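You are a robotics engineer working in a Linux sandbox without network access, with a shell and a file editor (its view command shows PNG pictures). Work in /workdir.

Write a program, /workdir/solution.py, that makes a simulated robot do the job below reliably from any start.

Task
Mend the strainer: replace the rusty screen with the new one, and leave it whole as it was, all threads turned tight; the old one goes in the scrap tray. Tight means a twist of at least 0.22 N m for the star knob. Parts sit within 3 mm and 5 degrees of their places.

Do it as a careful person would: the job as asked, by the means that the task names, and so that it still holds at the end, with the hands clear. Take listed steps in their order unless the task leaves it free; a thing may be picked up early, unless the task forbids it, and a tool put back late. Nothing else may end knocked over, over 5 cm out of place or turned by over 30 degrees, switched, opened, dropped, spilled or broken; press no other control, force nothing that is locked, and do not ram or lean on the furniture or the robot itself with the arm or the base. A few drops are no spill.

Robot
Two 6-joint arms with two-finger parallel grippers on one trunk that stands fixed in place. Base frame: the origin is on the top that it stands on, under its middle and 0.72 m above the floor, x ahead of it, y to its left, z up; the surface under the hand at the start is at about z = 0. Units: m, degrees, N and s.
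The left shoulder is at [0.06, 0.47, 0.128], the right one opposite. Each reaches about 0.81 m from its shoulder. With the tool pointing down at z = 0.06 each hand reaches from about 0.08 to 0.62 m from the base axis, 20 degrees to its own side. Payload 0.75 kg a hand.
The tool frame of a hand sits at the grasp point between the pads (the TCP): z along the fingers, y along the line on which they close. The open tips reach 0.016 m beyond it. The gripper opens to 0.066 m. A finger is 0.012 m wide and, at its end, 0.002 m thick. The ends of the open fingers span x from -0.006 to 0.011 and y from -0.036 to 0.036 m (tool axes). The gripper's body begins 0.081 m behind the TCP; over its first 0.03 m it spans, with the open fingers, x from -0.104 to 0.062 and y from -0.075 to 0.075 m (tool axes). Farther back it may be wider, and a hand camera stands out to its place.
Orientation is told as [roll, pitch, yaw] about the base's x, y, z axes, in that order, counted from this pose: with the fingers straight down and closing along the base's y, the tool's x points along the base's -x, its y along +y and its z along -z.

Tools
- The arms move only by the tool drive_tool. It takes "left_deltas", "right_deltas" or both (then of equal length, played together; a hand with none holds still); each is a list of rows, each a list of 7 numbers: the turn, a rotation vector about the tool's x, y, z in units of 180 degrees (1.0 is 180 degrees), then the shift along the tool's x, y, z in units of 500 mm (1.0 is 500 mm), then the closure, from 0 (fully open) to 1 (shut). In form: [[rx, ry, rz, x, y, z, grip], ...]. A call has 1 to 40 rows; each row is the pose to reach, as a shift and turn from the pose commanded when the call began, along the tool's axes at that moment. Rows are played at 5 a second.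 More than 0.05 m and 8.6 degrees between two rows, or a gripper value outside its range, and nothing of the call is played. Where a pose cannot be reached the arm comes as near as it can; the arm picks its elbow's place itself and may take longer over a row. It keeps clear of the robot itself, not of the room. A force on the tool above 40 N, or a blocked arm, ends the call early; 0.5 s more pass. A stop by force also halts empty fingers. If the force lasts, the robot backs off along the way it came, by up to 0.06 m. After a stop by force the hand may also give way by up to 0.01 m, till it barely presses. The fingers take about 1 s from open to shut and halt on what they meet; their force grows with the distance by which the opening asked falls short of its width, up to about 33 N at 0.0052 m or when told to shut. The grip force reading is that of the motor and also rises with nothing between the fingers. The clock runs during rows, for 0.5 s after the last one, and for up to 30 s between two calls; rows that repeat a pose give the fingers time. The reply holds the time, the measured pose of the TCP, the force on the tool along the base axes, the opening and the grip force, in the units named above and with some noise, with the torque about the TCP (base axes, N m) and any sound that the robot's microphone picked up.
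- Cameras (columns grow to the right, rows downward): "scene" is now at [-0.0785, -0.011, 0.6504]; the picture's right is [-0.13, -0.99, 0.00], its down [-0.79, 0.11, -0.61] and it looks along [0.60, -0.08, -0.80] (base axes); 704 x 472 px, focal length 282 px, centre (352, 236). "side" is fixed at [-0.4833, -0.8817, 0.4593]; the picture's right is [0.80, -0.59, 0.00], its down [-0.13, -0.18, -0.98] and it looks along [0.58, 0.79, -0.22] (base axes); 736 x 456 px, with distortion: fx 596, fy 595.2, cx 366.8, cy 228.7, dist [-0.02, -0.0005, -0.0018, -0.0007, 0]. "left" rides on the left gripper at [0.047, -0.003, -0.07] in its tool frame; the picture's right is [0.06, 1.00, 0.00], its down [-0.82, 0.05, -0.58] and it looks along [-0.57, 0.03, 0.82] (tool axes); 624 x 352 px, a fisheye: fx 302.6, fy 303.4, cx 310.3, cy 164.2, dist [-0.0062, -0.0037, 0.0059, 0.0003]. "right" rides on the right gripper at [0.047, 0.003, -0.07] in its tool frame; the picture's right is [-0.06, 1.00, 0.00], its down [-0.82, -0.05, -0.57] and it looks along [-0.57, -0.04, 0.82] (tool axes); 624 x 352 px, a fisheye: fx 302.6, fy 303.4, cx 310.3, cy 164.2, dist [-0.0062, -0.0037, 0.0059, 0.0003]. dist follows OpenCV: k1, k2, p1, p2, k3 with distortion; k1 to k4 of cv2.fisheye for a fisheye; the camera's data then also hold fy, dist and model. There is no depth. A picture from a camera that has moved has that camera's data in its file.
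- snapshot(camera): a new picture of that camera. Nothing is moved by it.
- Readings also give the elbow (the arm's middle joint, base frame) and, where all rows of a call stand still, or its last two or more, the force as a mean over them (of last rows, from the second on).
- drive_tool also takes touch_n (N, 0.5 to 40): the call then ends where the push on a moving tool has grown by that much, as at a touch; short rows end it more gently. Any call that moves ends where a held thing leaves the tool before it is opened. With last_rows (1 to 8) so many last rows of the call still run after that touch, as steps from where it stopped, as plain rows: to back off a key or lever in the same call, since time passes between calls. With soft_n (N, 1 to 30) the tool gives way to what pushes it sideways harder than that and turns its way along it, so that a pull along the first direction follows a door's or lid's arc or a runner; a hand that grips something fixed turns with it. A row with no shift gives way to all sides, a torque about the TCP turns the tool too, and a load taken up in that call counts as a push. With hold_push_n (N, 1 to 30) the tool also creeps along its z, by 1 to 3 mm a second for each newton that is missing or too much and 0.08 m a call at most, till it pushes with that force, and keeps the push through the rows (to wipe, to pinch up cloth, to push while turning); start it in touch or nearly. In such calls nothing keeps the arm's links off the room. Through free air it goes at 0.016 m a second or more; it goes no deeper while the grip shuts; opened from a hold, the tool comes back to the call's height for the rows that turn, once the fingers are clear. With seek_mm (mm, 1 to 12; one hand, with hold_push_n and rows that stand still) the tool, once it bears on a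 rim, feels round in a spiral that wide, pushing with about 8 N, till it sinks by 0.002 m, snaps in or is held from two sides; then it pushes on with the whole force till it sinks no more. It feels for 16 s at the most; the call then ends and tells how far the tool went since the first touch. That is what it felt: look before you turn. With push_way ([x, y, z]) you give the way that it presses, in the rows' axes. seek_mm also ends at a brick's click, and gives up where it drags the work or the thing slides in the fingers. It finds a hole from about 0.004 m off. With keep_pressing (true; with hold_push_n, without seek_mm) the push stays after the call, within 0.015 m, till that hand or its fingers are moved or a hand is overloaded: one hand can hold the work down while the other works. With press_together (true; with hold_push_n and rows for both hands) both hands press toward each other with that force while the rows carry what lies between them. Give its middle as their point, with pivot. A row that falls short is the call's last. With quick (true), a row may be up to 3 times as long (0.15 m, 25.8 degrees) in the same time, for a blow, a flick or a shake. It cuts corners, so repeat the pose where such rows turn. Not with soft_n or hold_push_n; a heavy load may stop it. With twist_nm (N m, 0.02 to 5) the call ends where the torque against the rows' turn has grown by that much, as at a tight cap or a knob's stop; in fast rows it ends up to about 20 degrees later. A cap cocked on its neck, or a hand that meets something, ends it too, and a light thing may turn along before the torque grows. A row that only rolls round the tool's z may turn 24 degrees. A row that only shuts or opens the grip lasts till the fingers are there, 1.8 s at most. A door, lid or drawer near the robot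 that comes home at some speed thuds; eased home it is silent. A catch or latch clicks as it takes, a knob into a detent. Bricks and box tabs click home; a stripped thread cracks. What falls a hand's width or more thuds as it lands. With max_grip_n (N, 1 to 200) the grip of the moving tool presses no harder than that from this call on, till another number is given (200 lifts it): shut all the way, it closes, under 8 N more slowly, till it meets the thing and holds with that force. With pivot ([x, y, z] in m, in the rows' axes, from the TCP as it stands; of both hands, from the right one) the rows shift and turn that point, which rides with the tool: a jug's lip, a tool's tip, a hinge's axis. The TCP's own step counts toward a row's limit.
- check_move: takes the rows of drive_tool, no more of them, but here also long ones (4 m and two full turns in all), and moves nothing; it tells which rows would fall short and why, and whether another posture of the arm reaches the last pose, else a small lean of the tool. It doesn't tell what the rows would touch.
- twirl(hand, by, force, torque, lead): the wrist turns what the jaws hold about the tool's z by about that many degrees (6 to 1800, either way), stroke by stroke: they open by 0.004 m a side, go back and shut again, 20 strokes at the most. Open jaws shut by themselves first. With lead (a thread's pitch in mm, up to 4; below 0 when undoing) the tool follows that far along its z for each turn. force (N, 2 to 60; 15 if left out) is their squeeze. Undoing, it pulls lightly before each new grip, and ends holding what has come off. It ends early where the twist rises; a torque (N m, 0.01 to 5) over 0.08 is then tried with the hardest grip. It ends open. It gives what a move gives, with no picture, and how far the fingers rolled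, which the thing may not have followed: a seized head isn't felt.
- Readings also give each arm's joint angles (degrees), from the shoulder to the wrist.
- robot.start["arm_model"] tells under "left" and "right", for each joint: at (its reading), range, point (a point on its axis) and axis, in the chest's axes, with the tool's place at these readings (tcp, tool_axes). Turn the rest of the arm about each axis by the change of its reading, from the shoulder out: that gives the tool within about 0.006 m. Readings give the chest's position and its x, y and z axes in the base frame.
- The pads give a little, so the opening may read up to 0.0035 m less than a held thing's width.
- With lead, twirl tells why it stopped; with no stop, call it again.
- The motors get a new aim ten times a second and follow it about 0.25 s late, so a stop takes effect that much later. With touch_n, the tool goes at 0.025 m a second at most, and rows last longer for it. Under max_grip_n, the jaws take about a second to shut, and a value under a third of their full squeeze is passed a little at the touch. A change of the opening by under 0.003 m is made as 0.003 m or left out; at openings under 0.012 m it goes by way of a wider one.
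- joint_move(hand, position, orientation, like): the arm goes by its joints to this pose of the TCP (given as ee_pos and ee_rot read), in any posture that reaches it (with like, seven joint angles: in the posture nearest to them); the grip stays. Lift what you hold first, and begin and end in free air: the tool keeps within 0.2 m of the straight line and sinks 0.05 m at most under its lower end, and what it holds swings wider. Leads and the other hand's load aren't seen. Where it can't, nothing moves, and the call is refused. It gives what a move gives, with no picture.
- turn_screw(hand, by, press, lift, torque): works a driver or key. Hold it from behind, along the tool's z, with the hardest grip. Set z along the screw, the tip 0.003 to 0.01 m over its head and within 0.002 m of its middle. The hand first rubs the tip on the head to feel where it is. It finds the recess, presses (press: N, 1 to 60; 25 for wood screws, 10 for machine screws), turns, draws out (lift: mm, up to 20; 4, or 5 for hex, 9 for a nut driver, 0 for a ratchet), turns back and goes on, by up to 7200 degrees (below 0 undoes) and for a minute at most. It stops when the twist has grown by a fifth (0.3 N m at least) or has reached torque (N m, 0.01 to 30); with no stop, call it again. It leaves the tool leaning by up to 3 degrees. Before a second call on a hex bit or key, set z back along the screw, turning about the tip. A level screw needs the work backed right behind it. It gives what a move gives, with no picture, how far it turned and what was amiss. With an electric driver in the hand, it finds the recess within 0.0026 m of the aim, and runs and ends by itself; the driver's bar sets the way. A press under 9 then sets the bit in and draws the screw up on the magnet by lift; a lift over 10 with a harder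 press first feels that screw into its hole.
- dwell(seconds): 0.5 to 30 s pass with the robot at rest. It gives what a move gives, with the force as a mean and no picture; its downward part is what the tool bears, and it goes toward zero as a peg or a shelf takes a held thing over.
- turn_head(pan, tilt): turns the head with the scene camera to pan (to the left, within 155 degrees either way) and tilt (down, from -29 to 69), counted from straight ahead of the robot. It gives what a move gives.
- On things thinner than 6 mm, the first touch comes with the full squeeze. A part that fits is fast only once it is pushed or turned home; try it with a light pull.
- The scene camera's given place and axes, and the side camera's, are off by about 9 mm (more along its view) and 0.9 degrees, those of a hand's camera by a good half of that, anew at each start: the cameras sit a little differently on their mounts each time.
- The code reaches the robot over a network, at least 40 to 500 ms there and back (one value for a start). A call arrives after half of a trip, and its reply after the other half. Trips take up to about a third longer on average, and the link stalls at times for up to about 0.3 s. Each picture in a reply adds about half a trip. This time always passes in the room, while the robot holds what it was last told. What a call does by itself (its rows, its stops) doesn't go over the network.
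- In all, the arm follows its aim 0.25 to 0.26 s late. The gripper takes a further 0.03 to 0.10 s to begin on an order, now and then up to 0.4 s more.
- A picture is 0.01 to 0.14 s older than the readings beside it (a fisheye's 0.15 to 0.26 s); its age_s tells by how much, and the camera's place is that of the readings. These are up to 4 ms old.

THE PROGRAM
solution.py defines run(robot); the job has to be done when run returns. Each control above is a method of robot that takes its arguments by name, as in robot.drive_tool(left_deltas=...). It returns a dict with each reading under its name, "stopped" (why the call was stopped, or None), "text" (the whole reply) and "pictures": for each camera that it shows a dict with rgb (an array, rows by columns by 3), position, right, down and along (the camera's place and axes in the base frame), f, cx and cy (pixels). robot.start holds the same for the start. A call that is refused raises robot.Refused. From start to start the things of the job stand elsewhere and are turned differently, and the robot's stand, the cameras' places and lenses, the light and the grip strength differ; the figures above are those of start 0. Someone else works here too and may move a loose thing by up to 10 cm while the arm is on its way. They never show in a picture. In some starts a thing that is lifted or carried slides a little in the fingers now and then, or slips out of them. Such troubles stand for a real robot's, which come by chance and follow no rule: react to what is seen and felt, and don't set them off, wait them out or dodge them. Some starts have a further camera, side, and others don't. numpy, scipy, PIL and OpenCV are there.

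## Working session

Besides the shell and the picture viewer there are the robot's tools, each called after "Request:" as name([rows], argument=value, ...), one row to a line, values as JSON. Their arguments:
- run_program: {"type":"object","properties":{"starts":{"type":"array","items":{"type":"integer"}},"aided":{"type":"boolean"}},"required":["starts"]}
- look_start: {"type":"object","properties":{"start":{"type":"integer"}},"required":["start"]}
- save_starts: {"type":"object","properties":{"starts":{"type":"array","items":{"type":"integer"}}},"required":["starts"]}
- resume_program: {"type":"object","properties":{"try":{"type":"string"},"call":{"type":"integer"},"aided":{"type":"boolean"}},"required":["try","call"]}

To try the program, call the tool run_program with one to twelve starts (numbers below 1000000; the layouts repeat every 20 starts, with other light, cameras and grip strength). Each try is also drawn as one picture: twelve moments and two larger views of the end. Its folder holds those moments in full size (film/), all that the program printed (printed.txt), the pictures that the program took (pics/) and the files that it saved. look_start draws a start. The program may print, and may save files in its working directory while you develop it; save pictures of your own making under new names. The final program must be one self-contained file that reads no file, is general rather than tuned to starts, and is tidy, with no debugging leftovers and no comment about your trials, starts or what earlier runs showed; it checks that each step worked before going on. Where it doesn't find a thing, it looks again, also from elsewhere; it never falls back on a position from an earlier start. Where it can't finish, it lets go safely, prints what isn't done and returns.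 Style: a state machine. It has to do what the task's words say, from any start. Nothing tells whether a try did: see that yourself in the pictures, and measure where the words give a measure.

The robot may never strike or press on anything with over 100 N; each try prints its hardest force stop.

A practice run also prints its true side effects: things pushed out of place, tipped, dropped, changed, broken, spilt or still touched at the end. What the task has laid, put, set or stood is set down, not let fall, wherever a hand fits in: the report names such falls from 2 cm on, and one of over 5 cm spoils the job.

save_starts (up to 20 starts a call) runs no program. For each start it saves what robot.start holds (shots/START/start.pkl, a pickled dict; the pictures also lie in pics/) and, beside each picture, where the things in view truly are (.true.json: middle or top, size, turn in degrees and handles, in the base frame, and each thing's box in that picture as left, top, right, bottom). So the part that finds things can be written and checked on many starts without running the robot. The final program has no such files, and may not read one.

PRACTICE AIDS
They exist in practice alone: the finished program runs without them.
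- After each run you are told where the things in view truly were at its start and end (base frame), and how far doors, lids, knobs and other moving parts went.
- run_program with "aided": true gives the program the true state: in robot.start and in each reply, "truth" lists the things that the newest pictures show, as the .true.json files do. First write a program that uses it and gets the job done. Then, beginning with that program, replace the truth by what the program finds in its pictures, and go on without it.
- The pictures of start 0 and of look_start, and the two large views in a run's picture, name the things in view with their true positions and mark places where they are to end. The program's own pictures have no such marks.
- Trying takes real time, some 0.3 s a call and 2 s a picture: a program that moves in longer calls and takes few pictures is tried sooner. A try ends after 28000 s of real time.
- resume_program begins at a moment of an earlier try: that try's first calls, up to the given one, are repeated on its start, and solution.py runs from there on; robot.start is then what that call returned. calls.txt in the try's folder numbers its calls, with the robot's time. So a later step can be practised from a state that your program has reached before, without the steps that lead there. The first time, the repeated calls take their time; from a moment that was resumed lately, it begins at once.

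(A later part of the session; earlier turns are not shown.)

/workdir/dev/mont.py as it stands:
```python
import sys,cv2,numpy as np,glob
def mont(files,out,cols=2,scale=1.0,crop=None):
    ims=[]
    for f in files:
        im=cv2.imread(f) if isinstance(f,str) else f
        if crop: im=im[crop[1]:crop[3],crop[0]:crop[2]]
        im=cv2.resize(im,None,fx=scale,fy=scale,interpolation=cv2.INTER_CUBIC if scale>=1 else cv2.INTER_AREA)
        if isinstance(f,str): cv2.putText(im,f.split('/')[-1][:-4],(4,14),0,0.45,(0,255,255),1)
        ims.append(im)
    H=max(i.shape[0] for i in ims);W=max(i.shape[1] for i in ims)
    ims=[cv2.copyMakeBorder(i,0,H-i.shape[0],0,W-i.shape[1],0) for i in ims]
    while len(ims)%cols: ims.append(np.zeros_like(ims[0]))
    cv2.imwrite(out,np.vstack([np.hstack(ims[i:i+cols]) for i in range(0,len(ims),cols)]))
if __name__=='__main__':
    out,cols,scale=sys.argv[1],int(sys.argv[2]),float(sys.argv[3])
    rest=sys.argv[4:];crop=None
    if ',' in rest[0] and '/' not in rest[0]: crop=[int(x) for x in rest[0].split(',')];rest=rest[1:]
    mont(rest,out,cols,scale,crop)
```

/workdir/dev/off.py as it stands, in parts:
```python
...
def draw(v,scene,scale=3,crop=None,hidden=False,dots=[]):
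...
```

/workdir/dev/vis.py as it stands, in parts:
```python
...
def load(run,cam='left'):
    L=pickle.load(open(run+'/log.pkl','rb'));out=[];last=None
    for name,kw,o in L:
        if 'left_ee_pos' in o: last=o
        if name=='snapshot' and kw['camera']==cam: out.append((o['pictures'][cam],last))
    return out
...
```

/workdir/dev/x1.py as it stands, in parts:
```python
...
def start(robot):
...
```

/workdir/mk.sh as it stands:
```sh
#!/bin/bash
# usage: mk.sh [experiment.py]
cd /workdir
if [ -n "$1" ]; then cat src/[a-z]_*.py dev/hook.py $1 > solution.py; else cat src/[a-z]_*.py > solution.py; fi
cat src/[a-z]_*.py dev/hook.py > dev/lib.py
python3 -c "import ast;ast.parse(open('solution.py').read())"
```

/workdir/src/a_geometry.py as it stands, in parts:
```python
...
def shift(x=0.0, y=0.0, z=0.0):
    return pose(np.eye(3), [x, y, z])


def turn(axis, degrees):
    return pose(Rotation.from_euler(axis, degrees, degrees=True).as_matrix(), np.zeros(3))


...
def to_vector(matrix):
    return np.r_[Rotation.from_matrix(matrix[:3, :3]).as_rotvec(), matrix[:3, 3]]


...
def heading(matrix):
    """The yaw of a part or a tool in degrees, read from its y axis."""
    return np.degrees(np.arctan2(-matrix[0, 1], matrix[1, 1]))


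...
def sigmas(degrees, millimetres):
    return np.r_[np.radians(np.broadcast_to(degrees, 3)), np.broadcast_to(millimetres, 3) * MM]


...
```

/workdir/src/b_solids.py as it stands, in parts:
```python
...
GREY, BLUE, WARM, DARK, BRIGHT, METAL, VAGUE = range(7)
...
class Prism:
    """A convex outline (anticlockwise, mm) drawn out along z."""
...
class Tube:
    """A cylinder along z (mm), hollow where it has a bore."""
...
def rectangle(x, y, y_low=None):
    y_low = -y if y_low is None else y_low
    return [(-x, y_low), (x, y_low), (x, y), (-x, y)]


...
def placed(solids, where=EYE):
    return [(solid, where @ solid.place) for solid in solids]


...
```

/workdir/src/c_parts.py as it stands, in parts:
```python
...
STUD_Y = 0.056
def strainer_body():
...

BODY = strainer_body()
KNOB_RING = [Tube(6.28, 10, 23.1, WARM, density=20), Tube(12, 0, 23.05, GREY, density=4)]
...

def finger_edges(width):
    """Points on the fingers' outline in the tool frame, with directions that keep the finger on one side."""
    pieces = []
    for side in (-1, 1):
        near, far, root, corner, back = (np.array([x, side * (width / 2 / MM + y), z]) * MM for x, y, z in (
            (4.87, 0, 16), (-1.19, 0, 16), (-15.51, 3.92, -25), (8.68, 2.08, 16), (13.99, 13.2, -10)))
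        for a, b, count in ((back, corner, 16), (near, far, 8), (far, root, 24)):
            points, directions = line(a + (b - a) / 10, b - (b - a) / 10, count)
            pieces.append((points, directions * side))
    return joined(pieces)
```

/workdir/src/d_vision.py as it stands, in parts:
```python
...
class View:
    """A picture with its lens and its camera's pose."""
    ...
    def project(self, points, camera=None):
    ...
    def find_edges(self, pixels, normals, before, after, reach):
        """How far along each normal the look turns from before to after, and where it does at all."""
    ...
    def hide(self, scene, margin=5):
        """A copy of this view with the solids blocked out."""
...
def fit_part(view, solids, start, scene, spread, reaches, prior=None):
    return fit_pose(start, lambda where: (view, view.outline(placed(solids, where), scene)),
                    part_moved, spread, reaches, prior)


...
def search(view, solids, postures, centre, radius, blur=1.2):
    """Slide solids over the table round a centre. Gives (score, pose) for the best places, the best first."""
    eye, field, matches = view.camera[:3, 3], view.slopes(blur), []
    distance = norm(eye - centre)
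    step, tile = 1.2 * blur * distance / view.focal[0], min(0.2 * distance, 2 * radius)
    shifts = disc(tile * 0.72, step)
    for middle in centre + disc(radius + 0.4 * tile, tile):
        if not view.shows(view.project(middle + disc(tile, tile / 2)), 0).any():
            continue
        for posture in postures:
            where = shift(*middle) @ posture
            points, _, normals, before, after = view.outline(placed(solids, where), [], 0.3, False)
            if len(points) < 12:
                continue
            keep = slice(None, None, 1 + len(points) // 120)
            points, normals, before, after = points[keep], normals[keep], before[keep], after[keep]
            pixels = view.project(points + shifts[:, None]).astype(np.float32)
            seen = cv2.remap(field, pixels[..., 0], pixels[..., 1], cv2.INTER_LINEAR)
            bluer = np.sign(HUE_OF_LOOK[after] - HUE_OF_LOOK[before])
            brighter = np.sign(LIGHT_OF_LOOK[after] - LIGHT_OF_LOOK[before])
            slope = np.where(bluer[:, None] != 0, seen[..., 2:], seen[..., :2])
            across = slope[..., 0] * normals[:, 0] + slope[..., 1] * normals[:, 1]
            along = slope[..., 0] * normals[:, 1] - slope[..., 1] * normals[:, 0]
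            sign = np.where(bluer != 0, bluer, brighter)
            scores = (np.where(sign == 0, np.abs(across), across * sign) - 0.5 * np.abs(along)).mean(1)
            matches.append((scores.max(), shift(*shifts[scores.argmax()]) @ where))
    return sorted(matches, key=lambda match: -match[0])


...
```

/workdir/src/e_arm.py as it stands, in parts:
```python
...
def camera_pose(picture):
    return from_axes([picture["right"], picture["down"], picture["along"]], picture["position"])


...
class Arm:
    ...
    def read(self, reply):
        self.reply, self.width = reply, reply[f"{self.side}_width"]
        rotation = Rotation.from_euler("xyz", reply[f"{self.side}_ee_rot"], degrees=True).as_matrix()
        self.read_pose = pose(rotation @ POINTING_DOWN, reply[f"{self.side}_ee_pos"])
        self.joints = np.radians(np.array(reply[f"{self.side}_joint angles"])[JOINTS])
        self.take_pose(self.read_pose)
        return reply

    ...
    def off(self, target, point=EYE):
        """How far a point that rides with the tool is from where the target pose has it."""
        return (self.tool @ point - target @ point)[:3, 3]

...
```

```bash
cd /workdir; python3 - <<'E'
p='/workdir/src/c_parts.py'; s=open(p).read()
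a=s.index("BODY = strainer_body()"); b=s.index("def finger_edges")
s=s[:a]+'''def star_knob():
    return [Tube(6.35, 0, 23.05, WARM), Tube(10.5, 0.05, 9, DARK, density=16), Tube(15, 8, 23, DARK, density=24)] + [
        Tube(5.1, 8, 23, DARK, turn("z", angle) @ shift(0.0128), density=12) for angle in range(0, 360, 60)]


def clamp_bar():
    outline = [(12.5, 68), (9, 72), (-9, 72), (-12.5, 68), (-12.5, -68), (-9, -72), (9, -72), (12.5, -68)]
    return [Prism(outline, 13.9, 14, METAL)] + [
        Tube(4.6, 13.95, 14.05, DARK, shift(y=y), density=20) for y in (-STUD_Y, STUD_Y)]


BODY = strainer_body()
KNOB_RING = [Tube(6.35, 10, 23.1, WARM), Tube(12, 0, 23.05, GREY, density=4)]
KNOB = star_knob()
BAR = clamp_bar()
COVER = [Tube(31.9, 9, 10, WARM, density=48), Tube(30.2, 0, 9, WARM, density=48),
         Tube(23.2, 10, 35.3, WARM, density=40), Tube(21.9, 35, 37, WARM, density=40)]
NEW_SCREEN = [Tube(17.7, 66.9, 67, BRIGHT, bore=15.5, density=48), Tube(17.6, 0, 66.9, GREY, bore=15.6, density=4),
              Tube(15.6, 25, 66.9, DARK, bore=15.5, density=4)]
RUSTY_SCREEN = [Tube(17.5, 0, 67, WARM)]
TRAY = [Prism(rectangle(65, 75), 0, 30, WARM, spacing=10)]
LEAFLET = [Prism([(-96.5, 0), (-96, 0), (0.5, 265), (0, 265)], -210, 210, BRIGHT, turn("x", 90), 12)]
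LEAFLET_HULL = [Prism([(-96.5, 0), (96.5, 0), (0, 265)], -210, 210, VAGUE, turn("x", 90), 12)]
POLE = [Tube(50, 0, 52, VAGUE, density=12), Tube(38, 50, 105, VAGUE, density=12),
        Tube(20, 0, 520, VAGUE, shift(z=0.1) @ turn("y", -17), density=12)]


'''+s[b:]
open(p,'w').write(s)
p='/workdir/src/d_vision.py'; s=open(p).read()
s=s.replace('''            pixels = view.project(points + shifts[:, None]).astype(np.float32)
''','''            pixels = view.project(points + shifts[:, None]).astype(np.float32)
''')
open(p,'w').write(s)
E
./mk.sh dev/x1.py
cat > dev/t25.py <<'E'
import sys,time,json; sys.path.insert(0,'/workdir/dev')
from off import *
ims=[]
for s in range(int(sys.argv[1]),int(sys.argv[2])):
    st=pickle.load(open(f'/workdir/shots/{s}/start.pkl','rb')); pic=st['pictures']['scene']
    t=json.load(open(f'/workdir/shots/{s}/pics/000_scene.true.json')); t=t if isinstance(t,list) else t['things']
    TT={x['name']:x for x in t if 'centre' in x}
    v=View(pic,camera_pose(pic)); t0=time.time()
    def far(m,d=.05): return ([x[0] for x in m if norm(x[1][:2,3]-m[0][1][:2,3])>d]+[0])[0]
    m=search(v,BODY,[turn('z',y) for y in range(-90,90,15)],np.array([.2,0,0]),.3,1.8)
    f=fit_part(v,BODY,m[0][1],[],sigmas([.01,.01,10],[10,10,.01]),(5,3,2,2)); S=f.where
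    c=np.array(TT['strainer cover']['centre'])*[1,1,0]
    out='%d S %.2f/%.2f %s %.1f n%d %.2f %.0fs'%(s,m[0][0],far(m),((S[:2,3]-c[:2])*1e3).round(),heading(S),f.agreeing,f.share,time.time()-t0)
    known=placed(BODY,S)+placed(POLE)+placed([Prism(rectangle(20,76),56,130,VAGUE)],S); sc=placed(BODY,S)
    for name,sol,yaws,cen,rad,blur,hull in (('scrap tray',TRAY,range(0,180,10),(.2,0),.4,1.8,TRAY),('leaflet',LEAFLET,range(-45,46,3),(.45,.1),.3,1.8,LEAFLET_HULL),('new screen',NEW_SCREEN,[0],(.2,.1),.3,.7,NEW_SCREEN)):
        t0=time.time(); h=v.hide(known)
        m=search(h,sol,[turn('z',y) for y in yaws],np.array([*cen,0]),rad,blur); w=m[0][1]
        if name!='new screen':
            f=fit_part(h,sol,w,[],sigmas([.01,.01,10],[10,10,.01]),(5,3,2,2)); w=f.where
        e=(inv(S)@w)[:2,3]-(np.array(TT[name]['centre'])-c)[:2] if name in TT else np.full(2,np.nan)
        out+=' | %s %.2f/%.2f %s %.1f %.2f %.0fs'%(name[:4],m[0][0],far(m),(e*1e3).round(),heading(inv(S)@w)-TT.get(name,{'yaw':0})['yaw']-90 if name!='new screen' else 0,f.share,time.time()-t0)
        known=known+placed(hull,w); sc+=placed(sol,w)
    print(out,flush=True); cv2.imwrite(f'view/s{s}.png',draw(v,sc+placed(POLE),1))
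E
(python3 dev/t25.py 0 10 > /tmp/a.txt & python3 dev/t25.py 10 20 > /tmp/b.txt; wait); cat /tmp/a.txt /tmp/b.txt; python3 dev/mont.py view/m1.png 2 0.9 view/s{0,6,1,9}.png
```

```text
0 S 0.49/0.17 [-8. -1.] -0.4 n124 0.62 4s | scra 0.88/0.21 [ 4. -2.] 0.5 0.86 4s | leaf 0.24/0.24 [ 65. -52.] -0.1 0.35 4s | new  0.43/0.10 [3. 1.] 0.0 0.35 2s
1 S 0.51/0.17 [-1.  4.] 0.9 n131 0.64 5s | scra 0.87/0.21 [ 3. -5.] -0.1 0.79 5s | leaf 0.59/0.28 [6. 1.] 0.1 0.37 4s | new  0.45/0.09 [-2.  2.] 0.0 0.37 2s
2 S 0.43/0.17 [ 5. -2.] -0.0 n138 0.67 5s | scra 0.89/0.29 [nan nan] -89.8 0.85 5s | leaf 0.67/0.40 [8. 3.] 0.6 0.35 4s | new  0.45/0.10 [3. 4.] 0.0 0.35 2s
3 S 0.47/0.16 [15. -8.] -0.5 n145 0.82 4s | scra 0.87/0.26 [ 3. -1.] -0.4 0.85 3s | leaf 0.41/0.24 [ 6. -4.] 0.1 0.51 3s | new  0.27/0.09 [-2.  1.] 0.0 0.51 1s
4 S 0.40/0.16 [-0.  3.] 0.5 n147 0.72 4s | scra 0.88/0.28 [nan nan] -89.8 0.89 4s | leaf 0.60/0.42 [ 6. -2.] 0.2 0.55 3s | new  0.37/0.08 [ 2. -1.] 0.0 0.55 1s
5 S 0.55/0.18 [1. 3.] 0.3 n142 0.72 5s | scra 0.87/0.25 [ 2. -2.] -0.3 0.76 4s | leaf 0.69/0.34 [ 7. -0.] -0.7 0.30 4s | new  0.61/0.10 [-0.  0.] 0.0 0.30 2s
6 S 0.42/0.17 [22.  4.] -0.5 n112 0.58 4s | scra 0.90/0.25 [ 4. -3.] -0.3 0.85 3s | leaf 0.61/0.38 [8. 1.] -0.1 0.54 3s | new  0.39/0.09 [1. 3.] 0.0 0.54 1s
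7 S 0.49/0.17 [14. -1.] -0.1 n158 0.84 4s | scra 0.85/0.23 [nan nan] -90.0 0.78 3s | leaf 0.66/0.42 [5. 2.] -0.5 0.45 3s | new  0.57/0.11 [-1.  0.] 0.0 0.45 1s
8 S 0.45/0.18 [ 13. -12.] -0.2 n103 0.50 5s | scra 0.87/0.21 [  8. -10.] 0.3 0.82 4s | leaf 0.54/0.35 [11. -2.] 1.7 0.31 4s | new  0.34/0.12 [2. 9.] 0.0 0.31 2s
9 S 0.48/0.16 [10. -8.] -0.4 n159 0.76 4s | scra 0.87/0.25 [-0.  2.] -1.5 0.60 4s | leaf 0.61/0.40 [3. 2.] 0.3 0.52 4s | new  0.39/0.09 [0. 0.] 0.0 0.52 2s
10 S 0.56/0.15 [-2.  9.] -0.2 n175 0.76 6s | scra 0.86/0.20 [-2.  3.] -0.9 0.52 6s | leaf 0.44/0.25 [1. 3.] -0.3 0.40 5s | new  0.51/0.11 [-1. -0.] 0.0 0.40 2s
11 S 0.50/0.18 [ -5. -21.] 0.5 n154 0.73 6s | scra 0.87/0.28 [-0. -3.] -0.2 0.76 6s | leaf 0.55/0.26 [ 1. -3.] -0.2 0.54 5s | new  0.56/0.09 [ 2. -0.] 0.0 0.54 2s
12 S 0.54/0.17 [-3.  6.] 0.0 n147 0.72 6s | scra 0.86/0.22 [-1.  1.] -0.2 0.63 5s | leaf 0.39/0.25 [1. 3.] -0.0 0.37 5s | new  0.49/0.10 [-0.  1.] 0.0 0.37 2s
13 S 0.48/0.20 [ 5. 10.] 0.2 n173 0.77 4s | scra 0.87/0.26 [-0.  2.] -1.6 0.58 4s | leaf 0.64/0.40 [ 6. -0.] -1.7 0.36 3s | new  0.52/0.10 [-0. -2.] 0.0 0.36 1s
14 S 0.47/0.18 [19.  5.] 0.2 n152 0.85 4s | scra 0.88/0.33 [ 4. -4.] -0.3 0.82 4s | leaf 0.42/0.22 [9. 1.] 0.1 0.59 3s | new  0.35/0.09 [3. 2.] 0.0 0.59 2s
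15 S 0.49/0.16 [-2. -1.] -0.0 n155 0.80 4s | scra 0.87/0.31 [1. 1.] -0.3 0.69 3s | leaf 0.76/0.29 [ 4. -0.] 0.0 0.63 3s | new  0.41/0.08 [-0. -1.] 0.0 0.63 1s
16 S 0.47/0.17 [-1. 10.] -0.9 n143 0.73 4s | scra 0.84/0.19 [-3.  4.] -2.0 0.40 4s | leaf 0.43/0.25 [-1.  5.] 0.3 0.34 3s | new  0.30/0.08 [-4. -4.] 0.0 0.34 2s
17 S 0.48/0.18 [-4. -0.] -0.1 n139 0.63 5s | scra 0.88/0.22 [ 3. -4.] 0.3 0.81 4s | leaf 0.62/0.31 [ 5. -2.] 0.5 0.40 3s | new  0.34/0.09 [2. 2.] 0.0 0.40 2s
18 S 0.55/0.15 [-10.   7.] 0.4 n150 0.72 5s | scra 0.87/0.24 [nan nan] -90.5 0.61 5s | leaf 0.55/0.39 [ 1. -2.] -0.2 0.57 4s | new  0.58/0.09 [ 2. -1.] 0.0 0.57 2s
19 S 0.45/0.16 [7. 3.] -0.1 n153 0.84 4s | scra 0.87/0.27 [nan nan] -89.7 0.79 3s | leaf 0.49/0.42 [4. 4.] -0.3 0.43 3s | new  0.53/0.09 [ 0. -0.] 0.0 0.43 1s
```

View /workdir/view/m1.png

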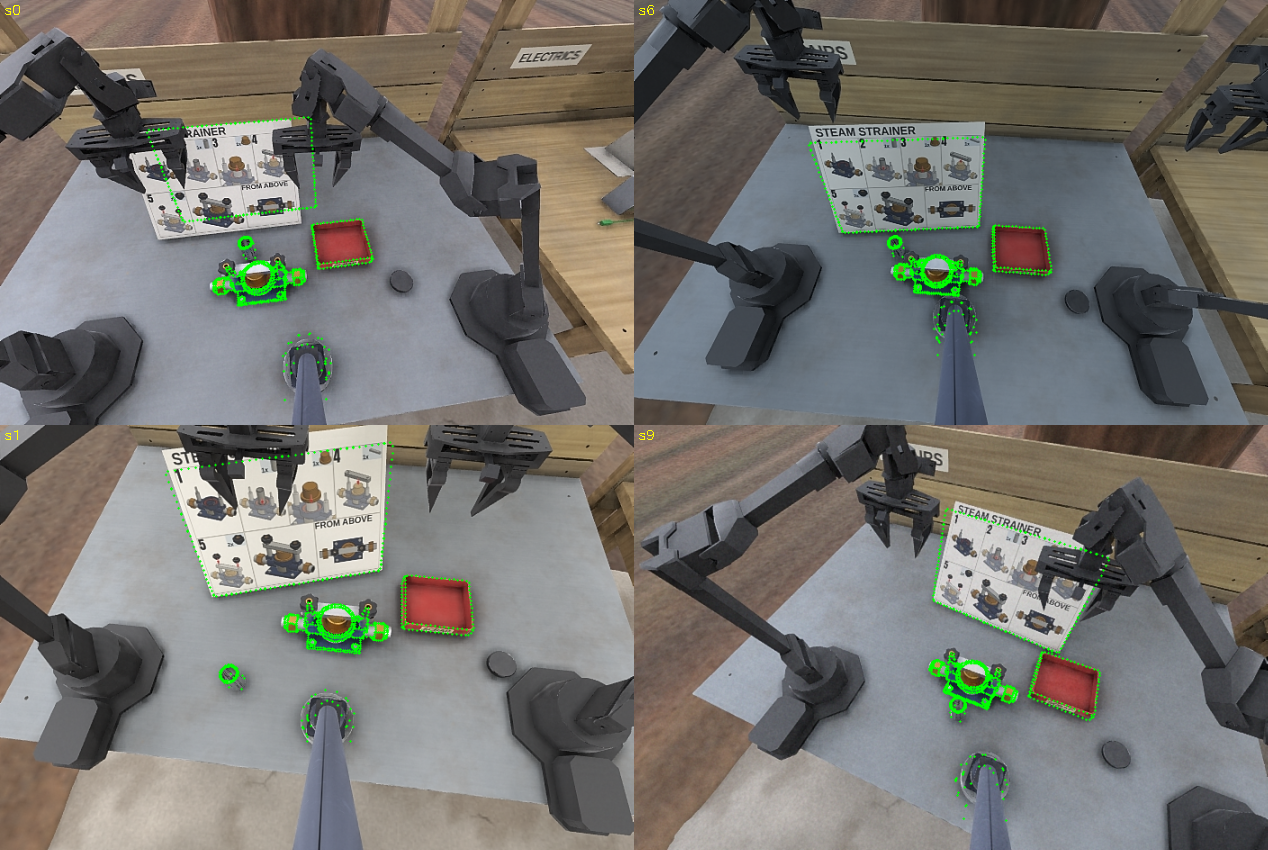

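```bash
cd /workdir; cat > dev/t26.py <<'E'
import sys,time,json; sys.path.insert(0,'/workdir/dev')
from off import *
R={}
for s in (2,4,5,6,7,13,15,17,18):
    st=pickle.load(open(f'/workdir/shots/{s}/start.pkl','rb')); pic=st['pictures']['scene']
    t=json.load(open(f'/workdir/shots/{s}/pics/000_scene.true.json')); t=t if isinstance(t,list) else t['things']
    TT={x['name']:x for x in t if 'centre' in x}; v=View(pic,camera_pose(pic)); L=TT['leaflet']
    for top in (0,15,30,45,60,75,96):
      for h in (255,265):
        sol=[Prism([(-96.5, 0), (-96, 0), (top+0.5, h), (top, h)], -210, 210, BRIGHT, turn("x", 90), 12)]
        m=search(v,sol,[turn('z',L['yaw']+90+d) for d in (-1,0,1)],np.array([*L['centre'][:2],0]),.03,1.2)
        R.setdefault((top,h),[]).append(m[0][0])
for k,r in R.items(): print(k,np.round(r,2),np.mean(r).round(2))
E
python3 dev/t26.py; python3 dev/mont.py view/m1.png 3 0.6 shots/{0,4,8}/pics/000_side.png 2>/dev/null || ls shots/*/pics/000_side.png
```

```text
(0, 255) [0.62 0.58 0.62 0.53 0.54 0.57 0.64 0.5  0.58] 0.58
(0, 265) [0.58 0.57 0.61 0.59 0.61 0.55 0.7  0.55 0.57] 0.59
(15, 255) [0.7  0.65 0.71 0.62 0.68 0.63 0.78 0.7  0.61] 0.67
(15, 265) [0.77 0.64 0.62 0.63 0.6  0.54 0.65 0.6  0.58] 0.63
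(30, 255) [0.77 0.79 0.75 0.5  0.7  0.67 0.7  0.69 0.62] 0.69
(30, 265) [0.68 0.69 0.7  0.6  0.58 0.73 0.69 0.67 0.65] 0.67
(45, 255) [0.54 0.69 0.72 0.42 0.58 0.77 0.7  0.66 0.68] 0.64
(45, 265) [0.57 0.68 0.92 0.41 0.82 0.92 0.86 0.6  0.72] 0.72
(60, 255) [0.49 0.53 0.77 0.48 0.66 0.94 0.84 0.57 0.72] 0.67
(60, 265) [0.66 0.87 0.92 0.68 0.92 0.81 0.76 0.71 0.61] 0.77
(75, 255) [0.65 0.63 0.7  0.69 0.74 0.79 0.73 0.46 0.51] 0.66
(75, 265) [0.49 0.47 0.6  0.51 0.53 0.66 0.63 0.42 0.67] 0.56
(96, 255) [0.37 0.46 0.44 0.4  0.43 0.46 0.5  0.27 0.46] 0.42
(96, 265) [0.56 0.5  0.53 0.44 0.53 0.57 0.53 0.4  0.4 ] 0.5
```

```bash
cd /workdir
tail -42 runs/015_start8/printed.txt | cut -c1-220 | head -32; python3 - <<'E'
import pickle,numpy as np
st=pickle.load(open('/workdir/shots/0/start.pkl','rb'))
for k in('left','right'): print(st['arm_model'][k]['range'], np.round(st['arm_model'][k]['point'],3).tolist(), st['arm_model'][k]['at'])
V=None
import sys; sys.path.insert(0,'/workdir/dev')
from off import *
V=pickle.load(open('/workdir/dev/V15.pkl','rb'))
mont([draw(V[282],[],1),draw(V[267],[],1),draw(V[310],[],1),draw(V[333],[],1)],'/workdir/view/m2.png',2,.8)
E
```

```text
264 MARK [  0.6  -1.9 129.6] tilt [ 0.  -0.1] yaw -45.2 F [-1.5, 3.0, 1.2] Tz -0.01 w 0.066   
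274 grip [-0.5  0.4 79. ] tilt [-0.1 -0.2] yaw 89.8 F [-0.2, 1.6, 7.1] Tz 0.01 w 0.0344   
279 put [  89.6 -223.2   67.7] tilt [-0.2  0.5] yaw 89.9 F [1.6, 0.8, 3.9] Tz 0.04 w 0.0344   
292 grip [ 32.1 283.7  65.8] tilt [-0.1  0.1] yaw -89.9 F [0.3, 0.1, 6.3] Tz -0.02 w 0.034   
305 hover 5 [  0.   -0.8 127.7] tilt [0.  0.2] yaw -89.7 F [0.6, -1.4, 3.5] Tz 0.01 w 0.034   
306 down [ 0.9 -1.4 81.2] tilt [-0.   0.1] yaw -89.9 F [0.0, 0.6, 7.2] Tz 0.02 w 0.034   (array([ 0.87, -0.58, -0.92]), ([0.201, -0.001, 0.05], 98.0, 0))
318 grip [-87.9 128.9  34.1] tilt [-0.1  0.4] yaw -89.9 F [-0.5, -3.7, 10.1] Tz 0.04 w 0.0466   
328 hover 3 [  0.2  -1.  122.9] tilt [-0.2  0.1] yaw -89.8 F [0.0, -1.6, 1.3] Tz 0.04 w 0.0466   
329 down [-0.6 -0.8 90. ] tilt [0.  0.2] yaw -90.2 F [0.3, -1.3, 4.1] Tz 0.02 w 0.0466   (array([-0.85, -0.09, -0.12]), ([0.199, 0.0, 0.075], -91.0, 0))
345 grip [110.   99.9  17.6] tilt [-0.2  0.3] yaw -89.9 F [-1.3, 0.8, 6.7] Tz 0.02 w 0.0246   
362 hover 9 [ -0.7   0.6 142.1] tilt [-0.3  0.1] yaw -90.1 F [-1.1, -0.1, 0.4] Tz -0.01 w 0.0246   
363 down [ -0.3   0.7 111. ] tilt [-0.1  0.3] yaw -89.8 F [2.1, -4.0, 9.3] Tz -0.01 w 0.0246   (array([0.36, 0.13, 0.41]), ([0.2, 0.0, 0.1], -90.0, 0))
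367 MARK [ -0.2   0.5 172.4] tilt [ 0.1 -0.2] yaw -90.4 F [0.1, -1.1, -5.2] Tz -0.02 w 0.0446   
375 grip [-76.8 238.8  19.3] tilt [0.1 0. ] yaw 0.1 F [0.3, 0.1, 6.5] Tz 0.0 w 0.0308   
1.0 13 [-79.32 238.87  -0.32] [ 2.83  0.08 19.42]
385 hover 2 [ -0.2  59.  143.8] tilt [0.  0.2] yaw 90.3 F [0.5, -0.1, 3.1] Tz 0.05 w 0.0308   
386 down [  0.4  58.2 137.3] tilt [ 0.3 -0.4] yaw 90.3 F [2.0, -7.1, 18.0] Tz 0.01 w 0.0308   (array([ 0.33, -0.58,  3.37]), ([0.2, 0.056, 0.126], 90.0, 0))
388 rolled [  0.5  54.4 135.9] tilt [ 0.2 -1.5] yaw -89.4 F [3.5, -11.6, 9.6] Tz 0.03 w 0.0308   
389 pulled [  0.5  54.2 135.9] tilt [-0.2 -0.5] yaw -89.8 F [0.2, -5.4, -13.7] Tz 0.04 w 0.0308   
440 tighten [  0.1  56.1 128.7] tilt [0.  0.1] yaw -89.2 F [0.1, -0.4, 5.7] Tz 0.05 w 0.0312   
444 tighten [  0.3  55.7 126.8] tilt [-0.   0.2] yaw -88.8 F [-1.0, 2.2, 1.7] Tz 0.26 w 0.0312   
445 more [  0.3  55.7 126.9] tilt [0.1 0.3] yaw -91.0 F [-1.4, 4.1, 0.1] Tz 0.19 w 0.0312   (np.float64(-1.0), 92.0)
446 more [  0.3  55.7 126.9] tilt [0.  0.2] yaw -93.0 F [-2.9, 4.8, -0.5] Tz 0.2 w 0.0312   (np.float64(-1.0), 90.0)
447 more [  0.3  55.7 126.9] tilt [-0.   0.3] yaw -94.7 F [-2.4, 3.4, 1.1] Tz 0.24 w 0.0312   (np.float64(-1.3), 88.0)
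448 more [  0.3  55.7 126.8] tilt [-0.1  0.3] yaw -96.9 F [0.9, -2.7, 7.5] Tz 0.26 w 0.0312   (np.float64(-1.1), 86.0)
449 more [  0.3  55.7 126.9] tilt [-0.   0.3] yaw -98.6 F [-2.8, 4.6, -0.2] Tz 0.35 w 0.0312   (np.float64(-1.4), 84.0)
450 more [  0.3  55.7 126.8] tilt [-0.1  0.3] yaw -100.5 F [0.0, -1.9, 4.9] Tz 0.37 w 0.0312   (np.float64(-1.5), 82.0)
451 more [  0.2  55.7 126.8] tilt [-0.   0.3] yaw -102.2 F [-1.0, 2.4, 0.9] Tz 0.46 w 0.0312   (np.float64(-1.8), 80.0)
452 more [  0.2  55.8 126.8] tilt [-0.1  0.2] yaw -104.1 F [0.0, -1.1, 4.7] Tz 0.44 w 0.0312   (np.float64(-1.9), 78.0)
453 more [  0.2  55.8 126.8] tilt [-0.1  0.3] yaw -105.6 F [-1.6, 2.4, 1.7] Tz 0.52 w 0.0312   (np.float64(-2.4), 77.0)
454 more [  0.2  55.8 126.8] tilt [-0.3  0.3] yaw -107.8 F [-1.0, 2.1, 2.5] Tz 0.54 w 0.0312   (np.float64(-2.2), 75.0)
455 more [  0.2  55.8 126.8] tilt [-0.2  0.2] yaw -109.3 F [-2.1, 3.8, -0.5] Tz 0.63 w 0.0312   (np.float64(-2.7), 73.0)
[[-175.0, 175.0], [-104.0, 70.0], [0.0, 0.0], [2.0, 178.0], [-175.0, 175.0], [-105.0, 126.0], [-175.0, 175.0]] [[0.06, 0.47, -0.048], [0.06, 0.47, 0.0], [0.06, 0.47, 0.0], [0.09, 0.436, 0.302], [0.215, 0.293, 0.366], [0.277, 0.221, 0.398], [0.276, 0.222, 0.293]] [48.89, -2.63, 0.01, 74.16, 0.03, 109.09, 48.83]
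[[-175.0, 175.0], [-104.0, 70.0], [0.0, 0.0], [2.0, 178.0], [-175.0, 175.0], [-105.0, 126.0], [-175.0, 175.0]] [[0.06, -0.47, -0.048], [0.06, -0.47, 0.0], [0.06, -0.47, 0.0], [0.16, -0.282, 0.22], [0.246, -0.124, 0.307], [0.288, -0.044, 0.35], [0.287, -0.046, 0.246]] [61.83, 32.88, 0.0, 31.26, -0.02, 116.68, 61.73]
```

View /workdir/view/m2.png

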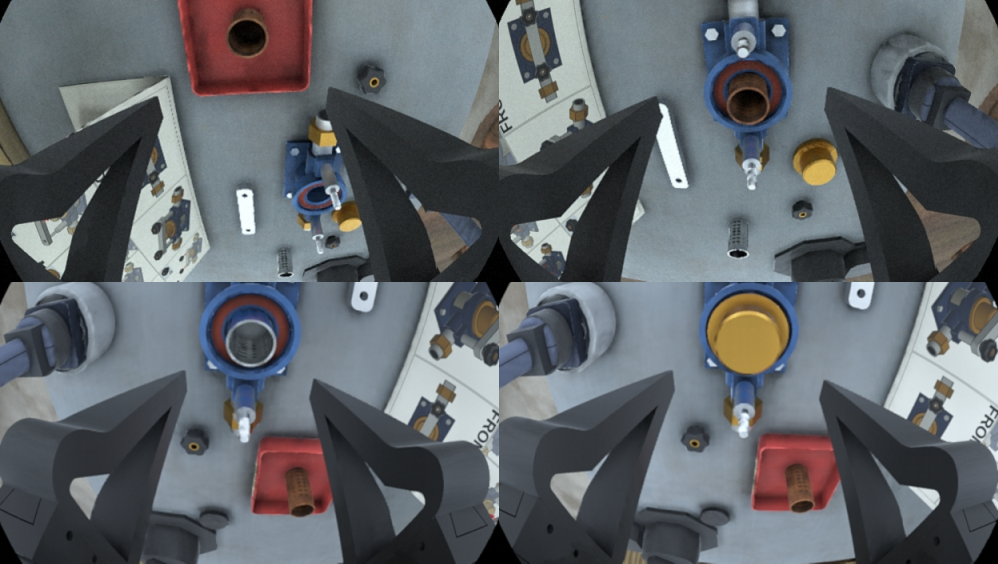

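```bash
cd /workdir; python3 - <<'E'
p='/workdir/src/c_parts.py'; s=open(p).read()
s=s.replace("(0.5, 265), (0, 265)], -210, 210, BRIGHT","(55.5, 265), (55, 265)], -210, 210, BRIGHT").replace("(96.5, 0), (0, 265)], -210, 210, VAGUE","(96.5, 0), (55, 265)], -210, 210, VAGUE")
open(p,'w').write(s)
E
./mk.sh dev/x1.py
cat > dev/t27.py <<'E'
import sys,time; sys.path.insert(0,'/workdir/dev')
from off import *
V=pickle.load(open('/workdir/dev/V15.pkl','rb'))
for sol,start,ids in ((KNOB,shift(-.078,.238)@turn('z',30),(376,378,380,382,387)),(COVER,shift(-.088,.129),(319,321,324,330)),(NEW_SCREEN,shift(.032,.284),(293,295,297,299,307)),(BAR,shift(.11,.1),(346,348,350,352,364))):
    v=V[ids[0]]; f=fit_part(v,sol,start,[],sigmas([.2,.2,5],[4,4,.4]),(8,4,2,2)); grip=inv(v.tool)@f.where
    cam=inv(v.camera)@f.where
    for i in ids:
        v=V[i]; w=v.camera@cam
        p,px,n,b,a=v.outline(placed(sol,w),placed(BODY)); off,found=v.find_edges(px,n,b,a,6)
        g=fit_part(v,sol,w,placed(BODY),sigmas(3,3),(12,8,4,2,2))
        d=to_vector(inv(w)@g.where)
        print(i,'n',len(p),'within1.5 %.2f'%np.mean(found&(abs(off)<1.5)),'med %.2f'%np.median(abs(off[found])),'fit',np.degrees(d[:3]).round(1),(d[3:]*1e3).round(1),g.agreeing,round(g.share,2),v.width)
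E
python3 dev/t27.py
```

```text
376 n 61 within1.5 0.87 med 0.27 fit [-1.3 -0.  -1.1] [ 0.4 -0.7 -0.6] 47 0.78 0.0308
378 n 61 within1.5 0.84 med 0.29 fit [0.  2.4 0. ] [-1.5  0.3  0.8] 54 0.89 0.0308
380 n 58 within1.5 0.19 med 3.80 fit [ 1.6  3.6 -0.4] [-1.6  0.6 -2.3] 51 0.86 0.0308
382 n 59 within1.5 0.17 med 3.81 fit [ 1.3  3.7 -0.2] [-1.6  0.5 -2.3] 49 0.82 0.0308
387 n 55 within1.5 0.16 med 5.04 fit [-0.1  0.9 -0.7] [-0.9  0.2 -2.7] 48 0.81 0.0308
319 n 66 within1.5 1.00 med 0.28 fit [ 0.5  0.2 -0. ] [-0.   0.1 -0.1] 69 1.0 0.0466
321 n 63 within1.5 1.00 med 0.45 fit [-0.5  0.1  0. ] [ 0.  -0.3 -0. ] 63 1.0 0.0466
324 n 53 within1.5 0.91 med 0.33 fit [0.2 0.5 0. ] [-0.1 -0.1 -0.1] 49 0.92 0.0466
330 n 11 within1.5 1.00 med 0.11 fit [ 0.5 -0.2  0. ] [ 0.1 -0.2 -0.2] 11 1.0 0.0466
293 n 98 within1.5 0.68 med 0.15 fit [-0.3  0.5 -0. ] [-0.5 -0.4 -0.1] 69 0.69 0.034
295 n 98 within1.5 0.68 med 0.16 fit [-0.6  0.4  0. ] [-0.4 -0.8 -0.2] 70 0.67 0.034
297 n 98 within1.5 0.76 med 0.17 fit [-0.4  0.3  0. ] [-0.4 -0.6 -0.1] 74 0.74 0.034
299 n 95 within1.5 0.72 med 0.15 fit [-0.3  0.3  0. ] [-0.4 -0.4 -0. ] 69 0.72 0.034
307 n 64 within1.5 0.67 med 0.19 fit [-5.8  2.3 -0. ] [-2.5 -1.7  4.3] 52 0.85 0.034
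346 n 118 within1.5 1.00 med 0.15 fit [-0.   0.2 -0. ] [-0.1  0.2  0.1] 117 0.98 0.0246
348 n 118 within1.5 0.85 med 0.34 fit [-0.3  0.4  0.1] [-0.1 -0.2 -0.1] 102 0.86 0.0246
350 n 108 within1.5 0.94 med 0.37 fit [-0.3 -0.   0.2] [ 0.  -0.1  0. ] 100 0.93 0.0246
352 n 99 within1.5 1.00 med 0.35 fit [-0.1  0.   0.2] [ 0.  -0.3  0. ] 97 0.99 0.0246
364 n 67 within1.5 1.00 med 0.34 fit [ 0.  -1.7  0.2] [ 0.4  0.5 -0.2] 65 0.96 0.0246
```

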